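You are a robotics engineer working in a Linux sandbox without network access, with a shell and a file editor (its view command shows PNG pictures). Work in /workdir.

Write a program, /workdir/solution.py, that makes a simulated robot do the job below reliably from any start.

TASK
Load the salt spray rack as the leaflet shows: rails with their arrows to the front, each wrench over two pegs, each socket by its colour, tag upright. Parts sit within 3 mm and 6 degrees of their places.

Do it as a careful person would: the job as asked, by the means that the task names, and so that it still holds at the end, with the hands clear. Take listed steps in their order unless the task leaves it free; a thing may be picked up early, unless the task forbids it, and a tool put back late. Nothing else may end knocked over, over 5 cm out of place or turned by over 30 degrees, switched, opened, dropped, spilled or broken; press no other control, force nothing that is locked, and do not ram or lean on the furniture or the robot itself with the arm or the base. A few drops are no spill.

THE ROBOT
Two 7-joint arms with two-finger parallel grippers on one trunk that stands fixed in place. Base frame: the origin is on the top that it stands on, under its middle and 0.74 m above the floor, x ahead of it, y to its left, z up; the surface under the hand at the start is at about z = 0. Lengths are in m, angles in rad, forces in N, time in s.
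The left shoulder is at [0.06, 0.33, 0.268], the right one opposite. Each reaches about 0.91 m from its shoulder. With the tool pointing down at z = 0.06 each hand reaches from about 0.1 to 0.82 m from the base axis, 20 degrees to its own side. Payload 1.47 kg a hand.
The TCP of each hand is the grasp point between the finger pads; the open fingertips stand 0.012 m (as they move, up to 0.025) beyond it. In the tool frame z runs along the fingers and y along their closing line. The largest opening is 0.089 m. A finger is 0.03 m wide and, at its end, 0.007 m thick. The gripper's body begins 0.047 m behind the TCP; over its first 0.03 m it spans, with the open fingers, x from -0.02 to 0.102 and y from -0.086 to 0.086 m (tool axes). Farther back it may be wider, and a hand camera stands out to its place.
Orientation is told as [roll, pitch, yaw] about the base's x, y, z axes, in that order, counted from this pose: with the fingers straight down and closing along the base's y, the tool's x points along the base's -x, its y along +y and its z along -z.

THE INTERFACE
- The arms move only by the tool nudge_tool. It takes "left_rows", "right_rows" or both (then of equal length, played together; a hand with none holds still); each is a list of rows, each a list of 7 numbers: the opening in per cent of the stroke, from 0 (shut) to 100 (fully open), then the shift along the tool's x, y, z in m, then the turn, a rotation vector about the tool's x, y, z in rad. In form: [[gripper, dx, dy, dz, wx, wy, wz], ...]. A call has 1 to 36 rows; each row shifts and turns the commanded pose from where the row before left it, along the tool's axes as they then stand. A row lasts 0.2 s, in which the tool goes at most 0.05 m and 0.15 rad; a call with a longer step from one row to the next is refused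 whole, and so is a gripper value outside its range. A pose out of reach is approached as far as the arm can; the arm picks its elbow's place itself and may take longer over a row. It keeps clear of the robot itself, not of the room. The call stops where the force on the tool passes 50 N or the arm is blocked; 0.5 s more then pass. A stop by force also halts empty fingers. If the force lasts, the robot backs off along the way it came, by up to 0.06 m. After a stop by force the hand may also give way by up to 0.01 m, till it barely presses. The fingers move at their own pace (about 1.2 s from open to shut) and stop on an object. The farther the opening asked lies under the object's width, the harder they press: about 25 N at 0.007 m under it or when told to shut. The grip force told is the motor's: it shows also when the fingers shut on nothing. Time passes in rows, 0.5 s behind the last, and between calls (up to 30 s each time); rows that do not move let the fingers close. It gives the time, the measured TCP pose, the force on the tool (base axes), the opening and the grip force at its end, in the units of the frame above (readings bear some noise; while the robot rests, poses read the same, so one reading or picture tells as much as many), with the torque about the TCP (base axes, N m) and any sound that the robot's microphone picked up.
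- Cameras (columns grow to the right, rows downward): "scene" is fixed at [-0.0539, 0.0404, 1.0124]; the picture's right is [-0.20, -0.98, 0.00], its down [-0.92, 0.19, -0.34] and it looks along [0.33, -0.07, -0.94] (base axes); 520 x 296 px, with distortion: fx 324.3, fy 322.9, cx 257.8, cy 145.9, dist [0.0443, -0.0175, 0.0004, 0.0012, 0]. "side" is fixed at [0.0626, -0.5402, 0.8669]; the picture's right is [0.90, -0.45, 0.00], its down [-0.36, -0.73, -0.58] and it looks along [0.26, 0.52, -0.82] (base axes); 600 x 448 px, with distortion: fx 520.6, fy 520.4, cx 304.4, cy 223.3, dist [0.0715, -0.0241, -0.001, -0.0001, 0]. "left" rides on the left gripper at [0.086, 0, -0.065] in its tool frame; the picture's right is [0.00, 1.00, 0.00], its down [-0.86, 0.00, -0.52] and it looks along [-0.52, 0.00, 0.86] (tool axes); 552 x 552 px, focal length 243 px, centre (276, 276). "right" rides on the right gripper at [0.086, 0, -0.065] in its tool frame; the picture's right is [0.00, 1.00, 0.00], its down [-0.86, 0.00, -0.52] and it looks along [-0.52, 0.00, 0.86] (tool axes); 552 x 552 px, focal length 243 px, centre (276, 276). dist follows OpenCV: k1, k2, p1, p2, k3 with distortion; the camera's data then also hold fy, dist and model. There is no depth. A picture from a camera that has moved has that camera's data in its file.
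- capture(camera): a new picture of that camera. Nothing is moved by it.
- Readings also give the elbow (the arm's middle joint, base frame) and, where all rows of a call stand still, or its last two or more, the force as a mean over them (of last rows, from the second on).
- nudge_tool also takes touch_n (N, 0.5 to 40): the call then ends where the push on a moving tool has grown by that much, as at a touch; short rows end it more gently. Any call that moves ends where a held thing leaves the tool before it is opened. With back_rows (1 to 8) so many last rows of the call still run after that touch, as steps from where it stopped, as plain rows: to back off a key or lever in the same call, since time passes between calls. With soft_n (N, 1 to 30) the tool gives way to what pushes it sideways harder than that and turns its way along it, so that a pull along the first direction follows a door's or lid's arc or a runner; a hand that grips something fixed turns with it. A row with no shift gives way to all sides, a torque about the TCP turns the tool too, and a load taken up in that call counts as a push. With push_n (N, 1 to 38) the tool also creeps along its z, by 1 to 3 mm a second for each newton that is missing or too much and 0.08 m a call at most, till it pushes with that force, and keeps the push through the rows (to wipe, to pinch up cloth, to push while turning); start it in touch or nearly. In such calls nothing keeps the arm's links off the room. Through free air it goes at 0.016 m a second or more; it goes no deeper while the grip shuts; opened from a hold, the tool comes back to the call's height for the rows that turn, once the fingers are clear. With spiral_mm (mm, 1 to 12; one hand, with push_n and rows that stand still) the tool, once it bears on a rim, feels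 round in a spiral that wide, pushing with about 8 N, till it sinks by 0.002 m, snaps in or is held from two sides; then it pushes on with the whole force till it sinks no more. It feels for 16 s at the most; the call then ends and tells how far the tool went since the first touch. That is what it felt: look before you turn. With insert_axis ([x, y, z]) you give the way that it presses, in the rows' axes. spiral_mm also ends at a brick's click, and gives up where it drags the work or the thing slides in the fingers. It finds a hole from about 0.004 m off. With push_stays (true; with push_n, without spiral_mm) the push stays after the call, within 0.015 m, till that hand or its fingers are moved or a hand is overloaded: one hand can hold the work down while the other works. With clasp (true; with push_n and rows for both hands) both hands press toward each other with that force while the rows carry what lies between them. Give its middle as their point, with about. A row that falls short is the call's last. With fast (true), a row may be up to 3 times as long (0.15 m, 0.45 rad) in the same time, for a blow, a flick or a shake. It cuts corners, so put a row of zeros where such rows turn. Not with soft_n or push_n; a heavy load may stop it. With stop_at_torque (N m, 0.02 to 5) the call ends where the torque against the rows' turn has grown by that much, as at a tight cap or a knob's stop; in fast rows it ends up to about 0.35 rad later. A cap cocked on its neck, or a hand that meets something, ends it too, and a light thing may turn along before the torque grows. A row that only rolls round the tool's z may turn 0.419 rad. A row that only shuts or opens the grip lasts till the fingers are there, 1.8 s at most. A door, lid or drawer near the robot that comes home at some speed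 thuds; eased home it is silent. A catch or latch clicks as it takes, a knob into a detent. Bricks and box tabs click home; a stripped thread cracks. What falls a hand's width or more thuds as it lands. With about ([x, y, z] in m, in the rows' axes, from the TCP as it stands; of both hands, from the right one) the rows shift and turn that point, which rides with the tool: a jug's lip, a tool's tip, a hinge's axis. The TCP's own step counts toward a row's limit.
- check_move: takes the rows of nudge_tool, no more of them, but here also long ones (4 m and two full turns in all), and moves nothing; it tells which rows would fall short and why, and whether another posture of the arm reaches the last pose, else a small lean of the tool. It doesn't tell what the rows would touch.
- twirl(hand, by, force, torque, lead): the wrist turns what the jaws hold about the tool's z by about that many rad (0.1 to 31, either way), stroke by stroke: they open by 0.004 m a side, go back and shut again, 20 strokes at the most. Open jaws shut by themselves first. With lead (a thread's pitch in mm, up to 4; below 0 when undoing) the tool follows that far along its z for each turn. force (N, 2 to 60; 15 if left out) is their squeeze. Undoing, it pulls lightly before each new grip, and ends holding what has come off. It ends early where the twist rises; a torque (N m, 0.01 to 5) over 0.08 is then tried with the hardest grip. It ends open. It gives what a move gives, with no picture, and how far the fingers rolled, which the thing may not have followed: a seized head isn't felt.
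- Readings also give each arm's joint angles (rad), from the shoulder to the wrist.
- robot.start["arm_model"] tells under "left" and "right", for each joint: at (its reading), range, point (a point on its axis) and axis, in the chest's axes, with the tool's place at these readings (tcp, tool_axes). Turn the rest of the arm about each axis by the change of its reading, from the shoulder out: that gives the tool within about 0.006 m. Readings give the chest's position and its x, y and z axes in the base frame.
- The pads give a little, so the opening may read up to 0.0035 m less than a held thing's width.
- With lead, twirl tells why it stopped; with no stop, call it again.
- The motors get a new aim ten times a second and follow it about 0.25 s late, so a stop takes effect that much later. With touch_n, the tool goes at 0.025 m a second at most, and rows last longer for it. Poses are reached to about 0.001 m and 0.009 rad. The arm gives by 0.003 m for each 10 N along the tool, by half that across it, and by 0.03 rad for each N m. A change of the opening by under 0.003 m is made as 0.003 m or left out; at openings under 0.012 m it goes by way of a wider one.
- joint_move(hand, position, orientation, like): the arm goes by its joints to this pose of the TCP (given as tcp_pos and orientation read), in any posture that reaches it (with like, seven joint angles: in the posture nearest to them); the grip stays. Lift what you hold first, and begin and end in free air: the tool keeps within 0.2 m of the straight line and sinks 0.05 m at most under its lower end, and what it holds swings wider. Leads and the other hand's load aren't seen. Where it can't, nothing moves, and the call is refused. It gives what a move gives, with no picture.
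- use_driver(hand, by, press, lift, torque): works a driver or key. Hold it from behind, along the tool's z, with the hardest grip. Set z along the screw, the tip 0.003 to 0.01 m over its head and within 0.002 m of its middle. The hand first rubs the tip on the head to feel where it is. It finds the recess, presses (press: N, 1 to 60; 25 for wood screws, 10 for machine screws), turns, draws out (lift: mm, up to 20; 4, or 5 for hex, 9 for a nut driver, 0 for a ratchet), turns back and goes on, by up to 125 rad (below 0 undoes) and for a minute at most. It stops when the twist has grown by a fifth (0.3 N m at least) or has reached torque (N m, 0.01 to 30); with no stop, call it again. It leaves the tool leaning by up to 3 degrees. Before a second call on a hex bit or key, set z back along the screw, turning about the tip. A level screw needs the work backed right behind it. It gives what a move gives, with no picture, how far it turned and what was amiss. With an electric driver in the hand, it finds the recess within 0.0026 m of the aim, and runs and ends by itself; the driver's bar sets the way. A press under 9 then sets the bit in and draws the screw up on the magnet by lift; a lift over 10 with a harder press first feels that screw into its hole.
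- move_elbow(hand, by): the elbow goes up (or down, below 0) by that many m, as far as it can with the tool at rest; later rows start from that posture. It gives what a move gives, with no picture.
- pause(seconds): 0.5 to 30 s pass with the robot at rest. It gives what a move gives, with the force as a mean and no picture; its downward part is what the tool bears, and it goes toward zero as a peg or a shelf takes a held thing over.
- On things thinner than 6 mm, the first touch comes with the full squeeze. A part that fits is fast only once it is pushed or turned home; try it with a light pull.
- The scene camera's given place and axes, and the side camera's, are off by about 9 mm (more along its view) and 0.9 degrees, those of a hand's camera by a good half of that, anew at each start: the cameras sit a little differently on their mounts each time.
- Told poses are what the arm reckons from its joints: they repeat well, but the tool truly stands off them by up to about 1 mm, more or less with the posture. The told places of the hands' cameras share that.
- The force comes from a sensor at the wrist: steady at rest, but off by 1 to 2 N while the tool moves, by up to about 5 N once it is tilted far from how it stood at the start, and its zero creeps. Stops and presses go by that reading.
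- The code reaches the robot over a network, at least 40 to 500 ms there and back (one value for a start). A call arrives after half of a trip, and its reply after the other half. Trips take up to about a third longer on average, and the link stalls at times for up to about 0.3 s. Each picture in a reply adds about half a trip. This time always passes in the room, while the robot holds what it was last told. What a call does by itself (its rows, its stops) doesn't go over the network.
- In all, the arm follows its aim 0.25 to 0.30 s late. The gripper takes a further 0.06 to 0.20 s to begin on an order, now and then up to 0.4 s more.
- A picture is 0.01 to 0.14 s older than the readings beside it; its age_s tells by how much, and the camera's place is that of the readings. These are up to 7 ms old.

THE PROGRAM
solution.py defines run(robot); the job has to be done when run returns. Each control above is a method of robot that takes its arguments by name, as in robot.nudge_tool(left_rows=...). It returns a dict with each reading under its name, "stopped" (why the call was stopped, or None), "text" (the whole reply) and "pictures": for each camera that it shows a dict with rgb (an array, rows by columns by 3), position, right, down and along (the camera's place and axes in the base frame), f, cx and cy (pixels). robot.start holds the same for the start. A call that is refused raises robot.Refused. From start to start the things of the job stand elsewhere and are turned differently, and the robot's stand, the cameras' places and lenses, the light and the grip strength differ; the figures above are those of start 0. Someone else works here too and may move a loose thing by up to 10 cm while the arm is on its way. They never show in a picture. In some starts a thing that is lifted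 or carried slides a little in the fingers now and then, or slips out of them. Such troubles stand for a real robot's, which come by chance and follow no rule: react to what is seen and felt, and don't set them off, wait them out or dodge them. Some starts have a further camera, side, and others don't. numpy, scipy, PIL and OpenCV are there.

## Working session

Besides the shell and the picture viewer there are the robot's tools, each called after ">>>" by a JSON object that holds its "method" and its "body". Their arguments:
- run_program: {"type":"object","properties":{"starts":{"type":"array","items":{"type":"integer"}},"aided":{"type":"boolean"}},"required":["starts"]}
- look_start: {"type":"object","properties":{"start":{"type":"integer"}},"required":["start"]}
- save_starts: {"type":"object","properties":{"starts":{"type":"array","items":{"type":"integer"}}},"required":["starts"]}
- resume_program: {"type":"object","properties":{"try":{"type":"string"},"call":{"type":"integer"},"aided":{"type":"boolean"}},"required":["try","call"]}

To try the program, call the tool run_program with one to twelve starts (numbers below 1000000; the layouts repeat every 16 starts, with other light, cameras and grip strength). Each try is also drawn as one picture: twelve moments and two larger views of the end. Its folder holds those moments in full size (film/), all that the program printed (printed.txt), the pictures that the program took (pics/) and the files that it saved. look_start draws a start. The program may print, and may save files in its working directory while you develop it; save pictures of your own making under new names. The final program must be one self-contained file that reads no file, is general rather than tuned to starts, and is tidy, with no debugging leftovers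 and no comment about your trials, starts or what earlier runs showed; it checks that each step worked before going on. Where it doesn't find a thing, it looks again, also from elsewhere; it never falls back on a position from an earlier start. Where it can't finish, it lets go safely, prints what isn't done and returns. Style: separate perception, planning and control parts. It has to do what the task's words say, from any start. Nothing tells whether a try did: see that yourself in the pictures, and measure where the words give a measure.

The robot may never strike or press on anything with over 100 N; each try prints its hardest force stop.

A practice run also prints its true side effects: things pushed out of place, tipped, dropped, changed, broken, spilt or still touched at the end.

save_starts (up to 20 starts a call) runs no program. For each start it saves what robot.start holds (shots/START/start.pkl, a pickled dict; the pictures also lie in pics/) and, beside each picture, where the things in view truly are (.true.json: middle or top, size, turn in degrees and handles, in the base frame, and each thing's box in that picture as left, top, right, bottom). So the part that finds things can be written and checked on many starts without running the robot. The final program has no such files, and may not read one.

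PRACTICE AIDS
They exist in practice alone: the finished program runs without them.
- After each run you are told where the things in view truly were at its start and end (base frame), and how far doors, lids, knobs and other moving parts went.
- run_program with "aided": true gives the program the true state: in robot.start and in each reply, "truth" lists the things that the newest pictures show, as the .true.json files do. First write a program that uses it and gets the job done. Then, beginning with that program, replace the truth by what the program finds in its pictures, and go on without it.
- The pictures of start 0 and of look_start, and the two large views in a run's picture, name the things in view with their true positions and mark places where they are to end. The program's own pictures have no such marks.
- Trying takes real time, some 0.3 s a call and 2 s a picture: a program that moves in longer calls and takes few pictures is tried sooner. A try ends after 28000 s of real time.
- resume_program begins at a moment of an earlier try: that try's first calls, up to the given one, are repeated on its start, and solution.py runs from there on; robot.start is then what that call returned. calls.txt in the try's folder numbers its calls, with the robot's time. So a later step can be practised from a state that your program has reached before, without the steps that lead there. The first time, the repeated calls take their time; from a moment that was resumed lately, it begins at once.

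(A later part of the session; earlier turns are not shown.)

```bash
cd /workdir; grep -E "search" runs/013_start4/log.txt | sed -n 2p | cut -c1-200; sed -n '/plan left rail/,/plan blue wrench/p' runs/013_start4/log.txt | cut -c1-150 | head -40; echo; sed -n '/plan tag/,/did not go/p' runs/013_start4/log.txt | cut -c1-150 | head -40
```

```text
[33 75.7] search [('rail', [450.0, 147.0, 0.0, 0.0, 0.0, -102.0]), ('rail', [560.0, 55.0, 0.0, -0.0, -0.0, 118.0]), ('blue wrench', [258.0, -318.0, 17.0, -0.0, -0.0, 179.0]), ('gold wrench', [258.0, -
[33 75.7] plan left rail -1 final cost 1.39 gap 35 lean 0/0 tw 2.0/0.7 [0.45, 0.147, 0.036]
[36 110.2]    match rail 0.79 3 [-1.72 -0.2   0.53  0.15 -0.21 -0.11]
[36 110.2]    match blue socket 0.52 3 [-1.52  0.2  -0.37  0.42 -0.32 -3.88]
[36 110.2]    match tag 0.69 3 [-1.2   0.87 -0.87 -0.05 -0.47  0.21]
[36 110.2] plan left rail -1 final cost 1.25 gap 35 lean 0/0 tw 2.0/0.7 [0.448, 0.147, 0.037]
[38 114.8]    match rail 0.74 3 [-0.38 -0.04  0.02 -0.13  0.19  0.03]
[40 119.7]    path right  err [ 0.9   0.45 -0.25 -0.04 -0.28  0.11] gap 34.8
[42 121.3]    match rail 0.69 2 [-0.6  -0.1  -0.1  -0.01  0.03 -0.03]
[42 121.3] picked rail gap 22.1 [   0.86   -0.35   36.   -127.25  127.01    0.1 ]
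[46 129.4]    hold True [-1.04 -0.53  0.43  0.    0.09 -0.06] 0.81
[46 129.4]    match rack 0.49 3 [-0.33  1.22  0.11 -0.02 -0.12  0.02]
[46 129.4]    match rack 0.50 5 [-0.33  1.22  0.12 -0.02 -0.12  0.02]
[48 133.9]    hold True [-0.02 -0.01 -0.01 -0.    0.    0.06] 0.75
[48 133.9]    match rack 0.42 3 [-0.37 -0.73 -0.18 -0.02 -0.11  0.08]
[48 133.9]    match rack 0.43 5 [-0.36 -1.17 -0.42  0.18 -0.01 -0.03]
[49 139.0]    path right STOP err [ 0.16  0.82  4.45 -0.12 -0.21  0.03] gap 22.1
[49 139.0]    lower left 0.5
[53 144.2]    match rack 0.69 3 [-0.02 -0.68 -0.73  0.11  0.01  0.05]
[53 144.2]    match rail 0.78 3 [ 0.08  0.36  0.97 -0.33  0.06  0.07]
[53 144.2] let go rail [-0.01 -0.36  0.97  0.33 -0.    0.07]
[53 144.2] plan right rail -1 final cost 2.52 gap 35 lean 0/0 tw -0.2/0.9 [0.592, 0.072, 0.036]
[56 150.2]    match rail 0.56 3 [-0.69  1.06  0.57  0.05 -0.11  0.04]
[56 150.2] plan right rail -1 final cost 2.24 gap 35 lean 0/0 tw -0.2/0.9 [0.591, 0.073, 0.037]
[58 155.2]    match rail 0.53 3 [ 0.12 -0.2   0.47  0.19  0.12  0.01]
[60 160.1]    path right  err [ 0.97 -0.64 -0.06  0.17  0.19 -0.16] gap 34.8
[62 161.7]    match rail 0.45 2 [-0.22  0.75  0.09 -0.02  0.01 -0.18]
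[62 161.7] picked rail gap 22.1 [ -36.23   -0.65   35.76  127.25 -127.23   -0.03]
[66 169.6]    hold True [ 0.41 -0.12  2.91 -0.    2.44  0.09] 0.48
[66 169.6]    match rack 0.38 3 [-0.65 -0.07 -0.53  0.17 -0.24  0.01]
[66 169.6]    match rack 0.38 5 [-0.65 -0.07 -0.53  0.17 -0.24  0.01]
[68 174.1]    hold True [-0.   -0.01 -0.    0.    0.   -0.05] 0.51
[68 174.1]    match rack 0.42 3 [ 0.03 -0.33 -0.21 -0.07 -0.24 -0.04]
[68 174.1]    match rack 0.42 5 [ 0.04 -0.33 -0.2  -0.06 -0.24 -0.04]
[69 179.0]    path right STOP err [-0.09  0.86  5.37  0.07 -0.34 -0.19] gap 22.1
[69 179.0]    lower left 1.4
[73 184.2]    match rack 0.70 3 [ 0.39  0.21 -0.4   0.09 -0.1   0.  ]
[73 184.2]    match rail 0.56 3 [-0.02  0.18  0.61 -0.22 -0.24 -0.15]
[73 184.2] let go rail [-0.05 -0.18  0.61  0.29  0.15 -0.15]
[73 184.2] plan blue wrench -1 final cost 1.62 gap 21 lean 15/15 tw -0.0/-0.5 [0.264, -0.318, 0.038]

[370 855.1] plan tag 1 final cost 0.86 gap 17 lean 1/0 tw -0.8/0.9 [0.489, 0.23, 0.053]
[373 866.4] straighten left [-2.25  0.7   2.33  2.05 -0.49  1.6  -1.51] [-0.27 -0.4  -0.02  2.08 -0.01  1.46 -1.99]
[376 871.0]    match tag 0.67 3 [ 0.89  0.37 -0.43 -0.12  0.98 -0.07]
[376 871.0] plan tag 1 final cost 0.33 gap 17 lean 0/0 tw -0.8/0.9 [0.49, 0.231, 0.053]
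[378 874.9]    match tag 0.71 3 [ 0.08  0.08 -0.34  0.22  0.   -0.17]
[380 879.8]    path left  err [-0.86 -0.31 -0.16  0.01  0.09 -0.17] gap 16.3
[382 881.4]    match tag 0.37 2 [-0.07 -0.43  0.   -0.    0.   -0.21]
[382 881.4] picked tag gap 4.0 [  0.36   0.08  46.38  -0.32 179.86   0.36]
[386 888.9]    hold True [-0.   -0.31 -0.    0.   -0.   -0.01] 0.77
[386 888.9]    match rack 0.78 3 [ 0.82 -0.35 -0.32  0.04 -0.01 -0.07]
[388 893.6]    hold True [-0.    0.19 -0.    0.   -0.    0.03] 0.79
[388 893.6]    match rack 0.71 3 [-0.15 -0.25 -0.52 -0.07 -0.08 -0.01]
[389 897.0]    path left STOP err [ 0.77 -0.47 15.77 -0.06 -0.31  0.15] gap 4.0
[389 897.0]    lower left 11.8
[391 898.6]    hold True [-0.    0.05 -0.    0.   -0.    0.03] 0.75
[391 898.6]    match rack 0.70 3 [-0.36  0.21 -0.29 -0.04 -0.04 -0.03]
[392 901.8]    path left STOP err [-0.62  0.03 16.03  0.08  0.19  0.1 ] gap 4.0
[392 901.8]    lower left 12.0
[394 903.4]    hold True [-0.    0.16 -0.    0.   -0.    0.02] 0.78
[394 903.4]    match rack 0.71 3 [ 0.33 -0.39 -0.39 -0.07 -0.09  0.04]
[395 906.6]    path left STOP err [ 0.7  -0.45 16.02  0.11  0.24  0.03] gap 4.0
[395 906.6]    lower left 12.0
[397 908.2]    hold True [-0.   -0.46 -0.    0.   -0.    0.01] 0.80
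[397 908.2]    match rack 0.70 3 [-0.05  0.18 -0.31 -0.04 -0.12  0.02]
[398 911.5]    path left STOP err [-0.33 -0.22 16.07 -0.1  -0.15 -0.46] gap 4.0
[398 911.5]    lower left 12.1
[400 913.1]    hold True [-0.    0.12 -0.    0.   -0.    0.03] 0.77
[400 913.1]    match rack 0.73 3 [-0.09  0.06 -0.41 -0.08 -0.1   0.03]
[402 915.3]    hold True [-0.    0.23 -0.    0.   -0.    0.02] 0.77
[402 915.3]    match rack 0.68 3 [ 0.   -0.14 -0.43 -0.04 -0.07 -0.06]
[403 918.5]    path left STOP err [ 0.23  0.2  15.71  0.02 -0.19  0.08] gap 4.0
[403 918.5]    lower left 11.7
[404 920.1] PRINT Trying again: the tag did not go onto its place.
```

```bash
cd /workdir; grep -B9 -A3 "rack is no longer" runs/013_start7/log.txt | cut -c1-170; for s in 0 2 4 5 6 7; do echo -n "$s: "; grep -E "lower left" runs/013_start$s/log.txt | awk '{printf "%s ", $NF}'; echo; done
```

```text
[178 462.2]    match silver socket 0.63 3 [-1.01  0.05 -0.15 -0.14  0.15  0.12]
[180 467.3]    path left  err [-0.08 -0.24  0.3   0.07  0.21 -0.13] gap 38.5
[182 469.0]    match silver socket 0.46 2 [-1.41  0.39 -0.    0.02  0.02  1.31]
[182 469.0] picked silver socket gap 23.5 [   5.75    0.38   42.61  118.01 -120.14  -15.51]
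[186 476.8]    hold True [-0.08 -0.35 -0.48 -0.   -0.13 -0.02] 0.65
[186 476.8]    match rack 0.70 3 [-0.53  0.63 -0.19 -0.05  0.03  0.22]
[188 481.4]    hold True [ 0.  -0.1  0.   0.  -0.  -0. ] 0.64
[188 481.4]    match rack 0.31 3 [ 0.25  0.09 -0.07 -0.   -0.1  -0.09]
[188 481.4]    match rack 0.31 5 [ 0.26  0.08 -0.07 -0.01 -0.1  -0.09]
[188 481.4] PRINT Trying again: the rack is no longer where it was.
[192 496.0]    path left STOP err [ 0.02 -0.88 46.3  -0.01  0.02 -0.06] gap 23.5
[192 496.0]    lower left 42.3
[201 517.4] search [('rack', [343.0, 12.0, -0.0, -0.0, -0.0, 175.0]), ('silver socket', 'LOST')]
--
[212 561.9]    match silver socket 0.58 3 [-0.5  -0.19  0.12  0.04  0.08 -1.51]
[214 567.0]    path left  err [ 0.08 -0.4  -0.21 -0.29 -0.14 -0.01] gap 38.7
[216 568.6]    match silver socket 0.36 2 [ 0.35 -0.02  0.03  0.02 -0.    0.47]
[216 568.6] picked silver socket gap 24.0 [   6.96   -0.01   41.92  120.32 -118.15  -15.56]
[220 576.4]    hold True [ 0.    0.11  0.   -0.   -0.    0.04] 0.34
[220 576.4]    match rack 0.69 3 [-0.46 -0.02 -0.25 -0.04  0.03  0.06]
[222 580.9]    hold True [-2.68  0.04  0.3  -0.   -0.05 -0.02] 0.64
[222 580.9]    match rack 0.28 3 [ 0.17  0.02 -0.09 -0.08 -0.07 -0.02]
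[222 580.9]    match rack 0.28 5 [ 0.18  0.01 -0.1  -0.08 -0.08 -0.01]
[222 580.9] PRINT Trying again: the rack is no longer where it was.
[226 596.0]    path left STOP err [ 0.49 -0.84 46.2   0.15  0.08 -0.05] gap 24.0
[226 596.0]    lower left 42.2
[235 616.7] search [('rack', [343.0, 12.0, -0.0, 0.0, -0.0, 175.0]), ('silver socket', [210.0, 195.0, -1.0, 1.0, 0.0, 29.0])]
0: 0.4 0.8 0.3 -0.1 1.2 0.7 0.0 -1.1 0.2 19.8 -0.5 -0.3 0.6 -1.6 
2: 0.7 1.3 -0.2 0.1 1.3 0.2 19.5 -0.5 -0.3 -0.4 -0.5 -0.8 13.5 0.2 -1.1 
4: 0.5 1.4 13.9 13.1 14.0 13.8 14.3 37.9 13.0 12.8 14.1 12.7 13.7 37.3 12.6 12.5 13.3 13.3 13.5 36.6 12.7 8.5 1.5 1.7 0.9 1.0 -1.3 -0.5 4.1 11.8 12.0 12.0 12.1 11.7 51.9 
5: 0.6 6.6 0.3 -0.2 0.9 0.1 -0.2 -0.3 0.0 -0.4 -0.2 13.9 0.0 -0.9 
6: 0.8 0.6 -0.1 -0.9 2.2 0.3 1.0 -0.8 -0.3 1.4 0.0 0.9 -0.5 
7: 1.4 0.7 -0.7 0.1 0.9 0.3 42.3 42.2 10.8 2.1 18.9 -1.2 -0.3 12.0 0.1 14.3 -0.4 -1.0 
```

```bash
cd /workdir && wc -l src/*.py dev/*.py && cat build.sh && cat src/00_head.py src/10_geom.py src/20_things.py
```

```text
    21 src/00_head.py
   216 src/10_geom.py
   257 src/20_things.py
    33 src/25_hand.py
   276 src/30_view.py
   109 src/35_search.py
   227 src/40_scene.py
   212 src/50_plan.py
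    91 src/60_arm.py
   300 src/70_job.py
    13 dev/cal.py
    14 dev/cmd.py
    29 dev/col.py
    61 dev/debug_tail.py
    14 dev/det.py
     4 dev/ed.py
    16 dev/kin0.py
    36 dev/lf.py
    17 dev/lf2.py
    64 dev/lib.py
    58 dev/m_all.py
    29 dev/m_base.py
    21 dev/m_leaf.py
    11 dev/m_ring.py
    53 dev/m_wr.py
    96 dev/meas.py
    23 dev/mk.py
    10 dev/mont.py
    25 dev/mot.py
    13 dev/ortho.py
    20 dev/pl.py
     9 dev/q.py
    37 dev/replay.py
    17 dev/replay2.py
    14 dev/rk.py
    15 dev/sc.py
     9 dev/snap.py
    13 dev/st.py
    35 dev/st2.py
     4 dev/sv.py
     3 dev/sv2.py
     9 dev/t1.py
    14 dev/t2.py
    11 dev/t3.py
    12 dev/t4.py
     6 dev/t5.py
  2577 total
#!/bin/bash
# build.sh [debug]
cd /workdir; cat src/*.py > solution.py
if [ "$1" = debug ]; then cat dev/debug_tail.py >> solution.py; fi
python3 -c "exec(open('solution.py').read())" && wc -l solution.py
"""Loads the salt spray rack as its leaflet shows.

The file has four parts: geometry (poses and the shapes of the things), perception (finding
those shapes in the hand cameras' pictures), planning (grasps and arm postures) and control
(the moves, each one checked before the next).
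"""
import copy
import itertools
from contextlib import suppress
from dataclasses import dataclass, field, replace
from functools import cache, cached_property

import cv2
import numpy as np
from scipy.spatial import KDTree
from scipy.spatial.transform import Rotation

MM = 1e-3
DEG = np.pi / 180
X, Y, Z = np.eye(3)
DOWN = np.diag([-1.0, 1.0, -1.0])       # upside down: the tool's axes at roll, pitch and yaw 0


# ======================================================================================
# Geometry: poses (4 x 4 matrices) and shapes
# ======================================================================================

def turn(rotvec):
    return cv2.Rodrigues(np.asarray(rotvec, float))[0]


def rotvec(rotation):
    return Rotation.from_matrix(rotation[:3, :3]).as_rotvec()


def pose(position=(0, 0, 0), rotation=None):
    matrix = np.eye(4)
    matrix[:3, 3] = position
    if rotation is not None:
        matrix[:3, :3] = rotation[:3, :3]
    return matrix


def flat_pose(x, y, z=0.0, yaw=0.0):
    return pose((x, y, z), turn((0, 0, yaw)))


def inverse(matrix):
    return pose(-matrix[:3, :3].T @ matrix[:3, 3], matrix[:3, :3].T)


def apply(matrix, points):
    return np.asarray(points) @ matrix[:3, :3].T + matrix[:3, 3]


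def shifted(matrix, shift):
    return pose(matrix[:3, 3] + shift, matrix)


def raised(matrix, height):
    return shifted(matrix, (0, 0, height))


def unit(vectors):
    vectors = np.asarray(vectors, float)
    return vectors / (np.linalg.norm(vectors, axis=-1, keepdims=True) + 1e-12)


def wrap(angle):
    return (angle + np.pi) % (2 * np.pi) - np.pi


def yaw_of(matrix):
    return np.arctan2(matrix[1, 0], matrix[0, 0])


def angle_between(a, b):
    return np.arccos(np.clip(unit(a) @ unit(b), -1, 1))


def angle_of(matrix):
    return np.arccos(np.clip((np.trace(matrix[:3, :3]) - 1) / 2, -1, 1))


def distance(a, b):
    return np.linalg.norm(a[:3, 3] - b[:3, 3])


def between(a, b, share):
    return pose(a[:3, 3] + share * (b[:3, 3] - a[:3, 3]),
                a[:3, :3] @ turn(share * rotvec(inverse(a) @ b)))


class Shape:
    """A rigid thing: convex solids that hide and block, their painted skin, and their edges.

    It is built from measures in mm and kept in m. Round solids stand along the shape's z.
    """
    SIDES = 16

    def __init__(self, colour=None, spacing=2.5, grain=3.5):
        self.colour, self.spacing, self.grain = colour, spacing, grain
        self.points, self.tangents = np.zeros((0, 3)), np.zeros((0, 3))
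        self.flanks = np.zeros((0, 6))      # x, y, z, radius, slope, side: outlines of round solids
        self.planes = np.zeros((0, self.SIDES + 2, 4))
        self.spheres = np.zeros((0, 4))
        self.corners, self.hulls = np.zeros((0, 3)), []
        self.skin, self.paint = np.zeros((0, 3)), np.zeros(0, object)

    @cached_property
    def middle(self):
        return (self.corners.min(0) + self.corners.max(0)) / 2

    @cached_property
    def radius(self):
        return np.linalg.norm(self.corners - self.middle, axis=1).max()

    @staticmethod
    def steps(length, spacing, least=1):
        count = max(least, int(round(length / spacing)))
        return (np.arange(count) + 0.5) / count

    def edge(self, points, tangents):
        self.points = np.vstack([self.points, points * MM])
        self.tangents = np.vstack([self.tangents, np.broadcast_to(unit(tangents), points.shape)])

    def line(self, a, b):
        a, b = np.array(a, float), np.array(b, float)
        self.edge(a + self.steps(np.linalg.norm(b - a), self.spacing)[:, None] * (b - a), b - a)

    def outline(self, corners):
        for a, b in zip(corners, np.roll(corners, -1, axis=0)):
            self.line(a, b)

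    def rectangle(self, x, y, z, width, depth):
        corners = np.array([(x + i * width / 2, y + j * depth / 2, z)
                            for i, j in ((-1, -1), (1, -1), (1, 1), (-1, 1))])
        self.outline(corners)
        return corners

    def circle(self, x, y, z, radius):
        angle = 2 * np.pi * self.steps(2 * np.pi * radius, self.spacing, 12)
        cos, sin = np.cos(angle), np.sin(angle)
        self.edge(np.c_[x + radius * cos, y + radius * sin, z + 0 * cos], np.c_[-sin, cos, 0 * cos])

    def dots(self, points, colour):
        self.skin = np.vstack([self.skin, np.reshape(points, (-1, 3)) * MM])
        self.paint = np.r_[self.paint, [colour] * (len(self.skin) - len(self.paint))]

    def patch(self, corners, colour, grain=None):
        """Paints the face between four corners."""
        a, b, c, d = np.array(corners, float)
        across, along = (self.steps(np.linalg.norm(side), grain or self.grain) for side in (b - a, d - a))
        near, far = a + across[:, None] * (b - a), d + across[:, None] * (c - d)
        self.dots(near + along[:, None, None] * (far - near), colour)

    def hoop(self, x, y, z, radius, colour):
        """Paints a level circle."""
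        angle = 2 * np.pi * self.steps(2 * np.pi * radius, self.grain)
        self.dots(np.c_[x + radius * np.cos(angle), y + radius * np.sin(angle), z + 0 * angle], colour)

    def scrape(self, x, y, z, width, depth):
        """Takes the paint off a level rectangle."""
        gone = (np.abs(self.skin / MM - (x, y, z)) < (width / 2, depth / 2, 0.7)).all(1)
        self.paint[gone] = None

    def solid(self, foot, top):
        """Adds the convex solid between two level, counter-clockwise polygons."""
        foot, top = np.array(foot) * MM, np.array(top) * MM
        normals = unit(np.cross(np.roll(foot, -1, axis=0) - foot, top - foot))
        planes = np.tile([0, 0, 1, -top[0, 2]], (self.SIDES + 2, 1))
        planes[0] = 0, 0, -1, foot[0, 2]
        planes[2:2 + len(foot)] = np.c_[normals, -(normals * foot).sum(1)]
        corners = np.vstack([foot, top])
        middle = corners.mean(0)
        self.planes = np.concatenate([self.planes, planes[None]])
        self.spheres = np.vstack([self.spheres, [*middle, np.linalg.norm(corners - middle, axis=1).max()]])
        self.corners = np.vstack([self.corners, corners])
        self.hulls.append(corners)

    def box(self, x, y, z0, z1, width, depth):
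        foot, top = self.rectangle(x, y, z0, width, depth), self.rectangle(x, y, z1, width, depth)
        self.solid(foot, top)
        self.patch(top, self.colour)
        for k in range(4):
            self.line(foot[k], top[k])
            self.patch([foot[k - 1], foot[k], top[k], top[k - 1]], self.colour)

    def lathe(self, x, y, profile, bore=0.0, rims=(0, -1)):
        """Adds a round body from its (z, radius) profile; rims are the corners that show as edges."""
        angle = 2 * np.pi * np.arange(self.SIDES) / self.SIDES
        rings = [np.c_[x + r * np.cos(angle), y + r * np.sin(angle), z + 0 * angle] for z, r in profile]
        for index in rims:
            self.circle(x, y, *profile[index])
        for (z0, r0), (z1, r1), foot, top in zip(profile, profile[1:], rings, rings[1:]):
            self.solid(foot, top)
            length = np.hypot(z1 - z0, r1 - r0)
            for t, side in itertools.product(self.steps(length, self.spacing), (-1, 1)):
                place = np.array([x, y, z0 + t * (z1 - z0), r0 + t * (r1 - r0)]) * MM
                self.flanks = np.vstack([self.flanks, [*place, (r1 - r0) / (z1 - z0), side]])
            for t in self.steps(length, self.grain):
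                self.hoop(x, y, z0 + t * (z1 - z0), r0 + t * (r1 - r0), self.colour)
        height, radius = profile[-1]
        for t in self.steps(radius - bore, self.grain):
            self.hoop(x, y, height, bore + t * (radius - bore), self.colour)

    def edges_from(self, eye):
        """Edge points and their directions for an eye in the shape's frame, hidden ones included."""
        x, y, z, radius, slope, side = self.flanks.T
        reach = (radius + slope * (eye[2] - z)) / (np.hypot(eye[0] - x, eye[1] - y) + 1e-9)
        angle = np.arctan2(eye[1] - y, eye[0] - x) + side * np.arccos(np.clip(reach, -1, 1))
        cos, sin = np.cos(angle), np.sin(angle)
        points = np.vstack([self.points, np.c_[x + radius * cos, y + radius * sin, z]])
        tangents = np.vstack([self.tangents, unit(np.c_[slope * cos, slope * sin, 1 + 0 * cos])])
        return points, tangents, np.r_[np.ones(len(self.points), bool), np.abs(reach) < 1]

    def hides(self, points, eye, margin=-0.25 * MM):
        """Which points the solids, grown by the margin, hide from the eye (all in the shape's frame)."""
        rays = eye - points
        offsets = self.spheres[None, :, :3] - points[:, None]
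        along = np.clip(np.einsum('psk,pk->ps', offsets, rays) / (rays ** 2).sum(1)[:, None], 0, 1)
        miss = np.linalg.norm(offsets - along[..., None] * rays[:, None], axis=2)
        point, solid = np.nonzero(miss < self.spheres[:, 3] + 2 * max(margin, 0))
        planes = self.planes[solid]
        near = np.einsum('nfk,nk->nf', planes[..., :3], points[point]) + planes[..., 3] - margin
        far = planes[..., :3] @ eye + planes[..., 3] - margin
        crossing = near / np.where(near == far, 1e-12, near - far)
        enter = np.where(near > 0, np.where(far > 0, 2.0, crossing), 0.0).max(1)
        leave = np.where((far > 0) & (near <= 0), crossing, 1.0).min(1)
        hidden = np.zeros(len(points), bool)
        hidden[point[enter < leave]] = True
        return hidden

    def clearance(self, points):
        """How far each point (in the shape's frame) lies outside the solids, at the least."""
        depths = points @ self.planes[..., :3].reshape(-1, 3).T + self.planes[..., 3].ravel()
        return depths.reshape(len(points), *self.planes.shape[:2]).max(2).min(1)


# ======================================================================================
# The things of the job (measures in mm) and their places on the rack
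# ======================================================================================

MAST = np.array([-60, 0]) * MM
COLOURS = ('silver', 'black', 'gold', 'blue')           # of the sockets and the wrenches
PLATE = 14.0                                            # height of the rack's plate
SOCKET_PEGS = [(-112.0 + 48 * k, 85.2) for k in range(4)]
LABEL_Y = 63.3
RING, SLOT = (98.2, 78.3), (-113.3, 20.1)
RAIL_PLACE, RAIL_SPLAY = (75.2, -35.55), 15.9 * DEG     # of the right rail; the left one mirrors it
RAIL_PEGS = {'blue': (54.7, 3.35), 'gold': (18.25, 4.43), 'black': (-18.2, 5.5), 'silver': (-54.6, 6.55)}
# Half the length between the rings, their outer radius and thickness, both bores, the shaft's width.
WRENCHES = {'blue': (60.1, 8.2, 7.4, (4.3, 4.85), 8.4), 'gold': (70.1, 9.7, 8.0, (5.35, 5.9), 9.7),
            'black': (80.2, 11.2, 8.6, (6.45, 7.05), 10.9), 'silver': (90.1, 12.7, 9.2, (7.65, 8.15), 12.1)}


def peg(shape, x, y, z0, z1, radius):
    shape.lathe(x, y, [(z0, radius), (z1 - 2, radius), (z1, radius - 1.15)])


def rack_shape():
    shape = Shape('slate', spacing=3.5, grain=7)
    shape.box(0, 0, 0, 13.6, 275.3, 231.6)
    shape.hulls.clear()                 # the plate stays open to a search, for things may lie on it
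    shape.colour, shape.spacing, shape.grain = 'white', 2.0, 3.0
    for (x, y), colour in zip(SOCKET_PEGS, ('white', 'black', 'gold', 'blue')):
        peg(shape, x, y, PLATE, 34, 5.5)
        shape.scrape(x, LABEL_Y, PLATE, 44, 14)
        label = shape.rectangle(x, LABEL_Y, 14.3, 42, 12)
        shape.patch(label, colour, 4)
        shape.hulls.append(label * MM)
    for side, (x, y) in itertools.product((-1, 1), ((65.2, -0.45), (85.2, -70.65))):
        peg(shape, side * x, y, PLATE, 30, 4.0)
    shape.lathe(*RING, [(PLATE, 21), (30, 21)], bore=16.7)
    shape.circle(*RING, 30, 16.7)
    shape.box(*SLOT, PLATE, 26, 44, 16)
    shape.rectangle(*SLOT, 26, 38.1, 7.3)
    shape.scrape(*SLOT, 26, 39, 8)
    return shape


def rail_shape():
    shape = Shape('white')
    shape.box(0, 0, 0, 22, 22, 140)
    for y, radius in RAIL_PEGS.values():
        peg(shape, 0, y, 22, 36, radius)
    for y in (-36.45, 36.45):
        shape.scrape(0, y, 22, 11, 11)
        shape.circle(0, y, 22, 4.43)
    shape.scrape(0, 0, 22, 16, 17)
    shape.outline([(0, -7.7, 22), (7.2, 7.45, 22), (-7.2, 7.45, 22)])
    shape.patch([(-5.5, 6.5, 22), (5.5, 6.5, 22), (0, -5, 22), (0, -5, 22)], 'red', 2)
    return shape


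def wrench_shape(colour):
    half, radius, thickness, bores, width = WRENCHES[colour]
    shape = Shape(colour, spacing=1.5, grain=3)
    for side, bore in zip((-1, 1), bores):
        shape.lathe(side * half, 0, [(-thickness / 2, radius - 0.2), (thickness / 2, radius - 0.3)], bore)
        shape.circle(side * half, 0, thickness / 2, bore)
    shape.spacing = 4.0
    shape.box(0, 0, -2.5, 2.5, 2 * (half - radius + 1), width)
    return shape


def socket_shape(colour):
    shape = Shape(colour, spacing=1.5, grain=3)
    shape.lathe(0, 0, [(0, 11.2), (15, 11.2), (18, 12.7), (37.3, 12.7), (38, 12.1)], bore=10.7)
    shape.outline([(10.7 * np.sin(angle), 10.7 * np.cos(angle), 38) for angle in np.arange(6) * np.pi / 3])
    shape.circle(0, 0, 0, 7.2)
    return shape


def tag_shape():
    shape = Shape('gold', spacing=1.5, grain=3)
    shape.box(0, 0, 0, 46, 36, 4)
    for x, y in itertools.product(np.linspace(-14, 14, 9), (-2, 2)):
        shape.line((x, y, 35.5), (x, y, 40.5))          # the lettering near its top
    return shape


def tube_shape():
    shape = Shape('white', spacing=2.0)
    shape.lathe(0, 0, [(0, 15), (75, 15)], bore=11.85)
    shape.circle(0, 0, 75, 11.85)
    return shape


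def funnel_shape():
    shape = Shape('orange', spacing=2.0)
    shape.lathe(0, 0, [(0, 9.5), (1.5, 11), (15, 11)], bore=11, rims=(0,))
    shape.lathe(0, 0, [(15, 17.7), (20, 17.7), (34, 28), (46, 28)], bore=25.4, rims=(-1,))
    shape.circle(0, 0, 46, 25.4)
    return shape


def tag_holder_shape():
    shape = Shape('white')
    shape.box(0, 0, 0, 5.7, 52, 36)
    shape.box(0, 0, 5.7, 18, 44, 16)
    return shape


def funnel_holder_shape():
    shape = Shape('white')
    shape.lathe(0, 0, [(0, 26), (5, 26)], bore=16)
    shape.lathe(0, 0, [(5, 16), (24, 16)], bore=11.9)
    shape.circle(0, 0, 24, 11.9)
    return shape


def wrench_rest_shape():
    shape = Shape('wood', spacing=3.5, grain=4)
    for side in (-1, 1):
        shape.box(0, side * 37.5, 0, 14, 170, 12)
        shape.box(side * 80.5, 0, 0, 4, 9, 63)
    return shape


def leaflet_shape():
    shape = Shape('white', spacing=10, grain=8)
    foot, top = ([(-210, y, z), (210, y, z), (210, 193, z), (-210, 193, z)] for y, z in ((0, 2), (186, 264)))
    shape.solid(foot, top)
    shape.outline([foot[0], foot[1], top[1], top[0]])
    shape.patch([foot[0], foot[1], top[1], top[0]], 'white')
    for side in (0, 1):
        shape.patch([foot[side], foot[3 - side], top[3 - side], top[side]], None)
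    shape.spacing = 5
    for picture in ([(60, 12), (143, 12), (143, 79), (60, 79)], [(-153, 28), (-70, 14), (-52, 63), (-135, 75)]):
        corners = np.array([(x, 0.579 * up, 2 + 0.815 * up) for x, up in picture])
        shape.outline(corners)
        shape.patch(corners, 'black')
    return shape


def instrument_stand_shape():
    shape = Shape('slate', spacing=4, grain=6)
    shape.box(0, 0, 0, 8, 188, 63)
    shape.box(0, 0, 102, 110, 188, 40)
    for side in (-1, 1):
        shape.box(side * 91, 0, 8, 102, 6, 40)
    for x, shape.colour, radius, top in ((-58, 'white', 16, 126), (0, 'blue', 12, 127), (58, 'red', 13, 139)):
        shape.lathe(x, 0, [(110, radius), (top, radius)])
    return shape


def robot_shape():
    """The robot's two columns and its camera mast, in the base frame."""
    shape = Shape(spacing=50, grain=9)
    for side, (z0, z1, radius) in itertools.product((-1, 1), ((0, 12, 63), (12, 190, 50), (190, 340, 68))):
        shape.lathe(60, side * 330, [(z0, radius), (z1, radius)])
    shape.lathe(0, 0, [(0, 50), (68, 50)])
    shape.box(-10, 0, 68, 112, 140, 56)
    shape.lathe(*MAST / MM, [(112, 27), (700, 27)])
    return shape


@dataclass(eq=False)
class Grip:
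    """Where a part may be pinched (mm), how far the fingertips then reach past that point, and the cost."""
    middle: tuple
    axis: tuple
    width: float
    depths: tuple
    cost: float = 0.0


def round_grips(height, width, depths, cost=0.0):
    return [Grip((0, 0, height), (np.cos(angle), np.sin(angle), 0), width, depths, cost)
            for angle in np.arange(0, 180, 15) * DEG]


@dataclass(eq=False)
class Kind:
    """A sort of thing."""
    name: str
    shape: Shape
    period: float = 2 * np.pi           # the turn about z after which it fits as before; 0 if it is round
    stand: float = 0.0                  # the height of its frame where it is laid out
    grips: list = ()
    tumbles: tuple = ()                 # turns (degrees) that bring it from upright to another way to rest
    fine_period: float = None           # the turn after which even its fine features are as the leaflet shows
    two_ended: bool = False             # whether it looks nearly the same end for end

    @property
    def turns(self):
        """The turns about z at which it fits its place."""
        return np.arange(0, 2 * np.pi - 1e-6, self.period or 15 * DEG)

    def lookalikes(self, fallen):
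        """The changes of its pose that only its fine features tell."""
        yaws = [yaw for yaw in self.turns if yaw < self.fine_period - 1e-6] if self.fine_period else [0]
        ends = [pose(), pose(2 * self.shape.middle, DOWN)] if fallen and self.two_ended else [pose()]
        return [end @ flat_pose(0, 0, 0, yaw) for end in ends for yaw in yaws]

    def rests(self, heights):
        """The poses in which it may rest on surfaces of these heights, its middle over the origin."""
        for height, tumble in itertools.product(heights, ((0, 0, 0), *self.tumbles)):
            rotation = turn(np.multiply(tumble, DEG))
            x, y, _ = rotation @ self.shape.middle
            yield pose((-x, -y, height - (self.shape.corners @ rotation[2]).min()), rotation)


def wrench_kind(colour):
    half, radius, *_, width = WRENCHES[colour]
    grips = [Grip((x, 0, 0), Y, width, (8, 2.2), abs(x) / 15) for x in range(-60, 61, 10) if abs(x) < half - radius - 17]
    return Kind(f'{colour} wrench', wrench_shape(colour), np.pi, 16.5 * MM, grips, fine_period=2 * np.pi)


def socket_kind(colour):
    return Kind(f'{colour} socket', socket_shape(colour), 0, grips=round_grips(27, 25.4, (9, 3)), tumbles=OVER,
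                fine_period=np.pi / 3, two_ended=True)


OVER = ((90, 0, 0), (180, 0, 0))
RACK = Kind('rack', rack_shape())
RAIL = Kind('rail', rail_shape(), tumbles=((0, 90, 0), (0, -90, 0), (90, 0, 0), (-90, 0, 0)),
            grips=[Grip((0, y, 13), X, 22, (8, 2), abs(y) / 40) for y in range(-54, 55, 18)]
            + [Grip((0, y, 18), Z, 36, (7, 2), 1) for y, _ in RAIL_PEGS.values()])
TAG = Kind('tag', tag_shape(), np.pi, 6 * MM, tumbles=((90, 0, 0), (0, 90, 0)), two_ended=True,
           grips=[Grip((0, 0, 34), Y, 4, (12, 4)), Grip((0, 0, 34), X, 36, (12, 4, 0.5), 1.5)])
TUBE = Kind('tube', tube_shape(), 0, tumbles=OVER, two_ended=True,
            grips=round_grips(58, 30, (12, 4)) + round_grips(40, 30, (8,), 1))
FUNNEL = Kind('funnel', funnel_shape(), 0, tumbles=((62.4, 0, 0), (180, 0, 0)), grips=round_grips(40, 56, (10, 4)))
TAG_HOLDER = Kind('tag holder', tag_holder_shape(), np.pi)
FURNITURE = [Kind('leaflet', leaflet_shape()), Kind('instrument stand', instrument_stand_shape()),
             Kind('funnel holder', funnel_holder_shape(), 0), Kind('wrench rest', wrench_rest_shape(), np.pi)]


@dataclass(eq=False)
class Step:
    """A part's place in the rack's frame, and how far it goes down over its pegs or into its hole."""
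    name: str
    kind: Kind
    place: np.ndarray
    depth: float


def leaflet_steps():
    def step(name, kind, x, y, z, depth, yaw=0.0):
        return Step(name or kind.name, kind, flat_pose(x * MM, y * MM, z * MM, yaw), depth * MM)

    x, y = RAIL_PLACE
    steps = [step(f'{name} rail', RAIL, side * x, y, PLATE, 16, side * RAIL_SPLAY)
             for name, side in (('left', -1), ('right', 1))]
    steps += [step('', wrench_kind(colour), 0, y + along * np.cos(RAIL_SPLAY), 36 + WRENCHES[colour][2] / 2, 14)
              for colour, (along, _) in RAIL_PEGS.items()]
    steps += [step('', socket_kind(colour), *place, PLATE, 20) for colour, place in zip(COLOURS, SOCKET_PEGS)]
    return steps + [step('', TAG, *SLOT, PLATE, 12), step('', TUBE, *RING, PLATE, 16),
                    step('', FUNNEL, *RING, 74, 15)]


STEPS = leaflet_steps()
```

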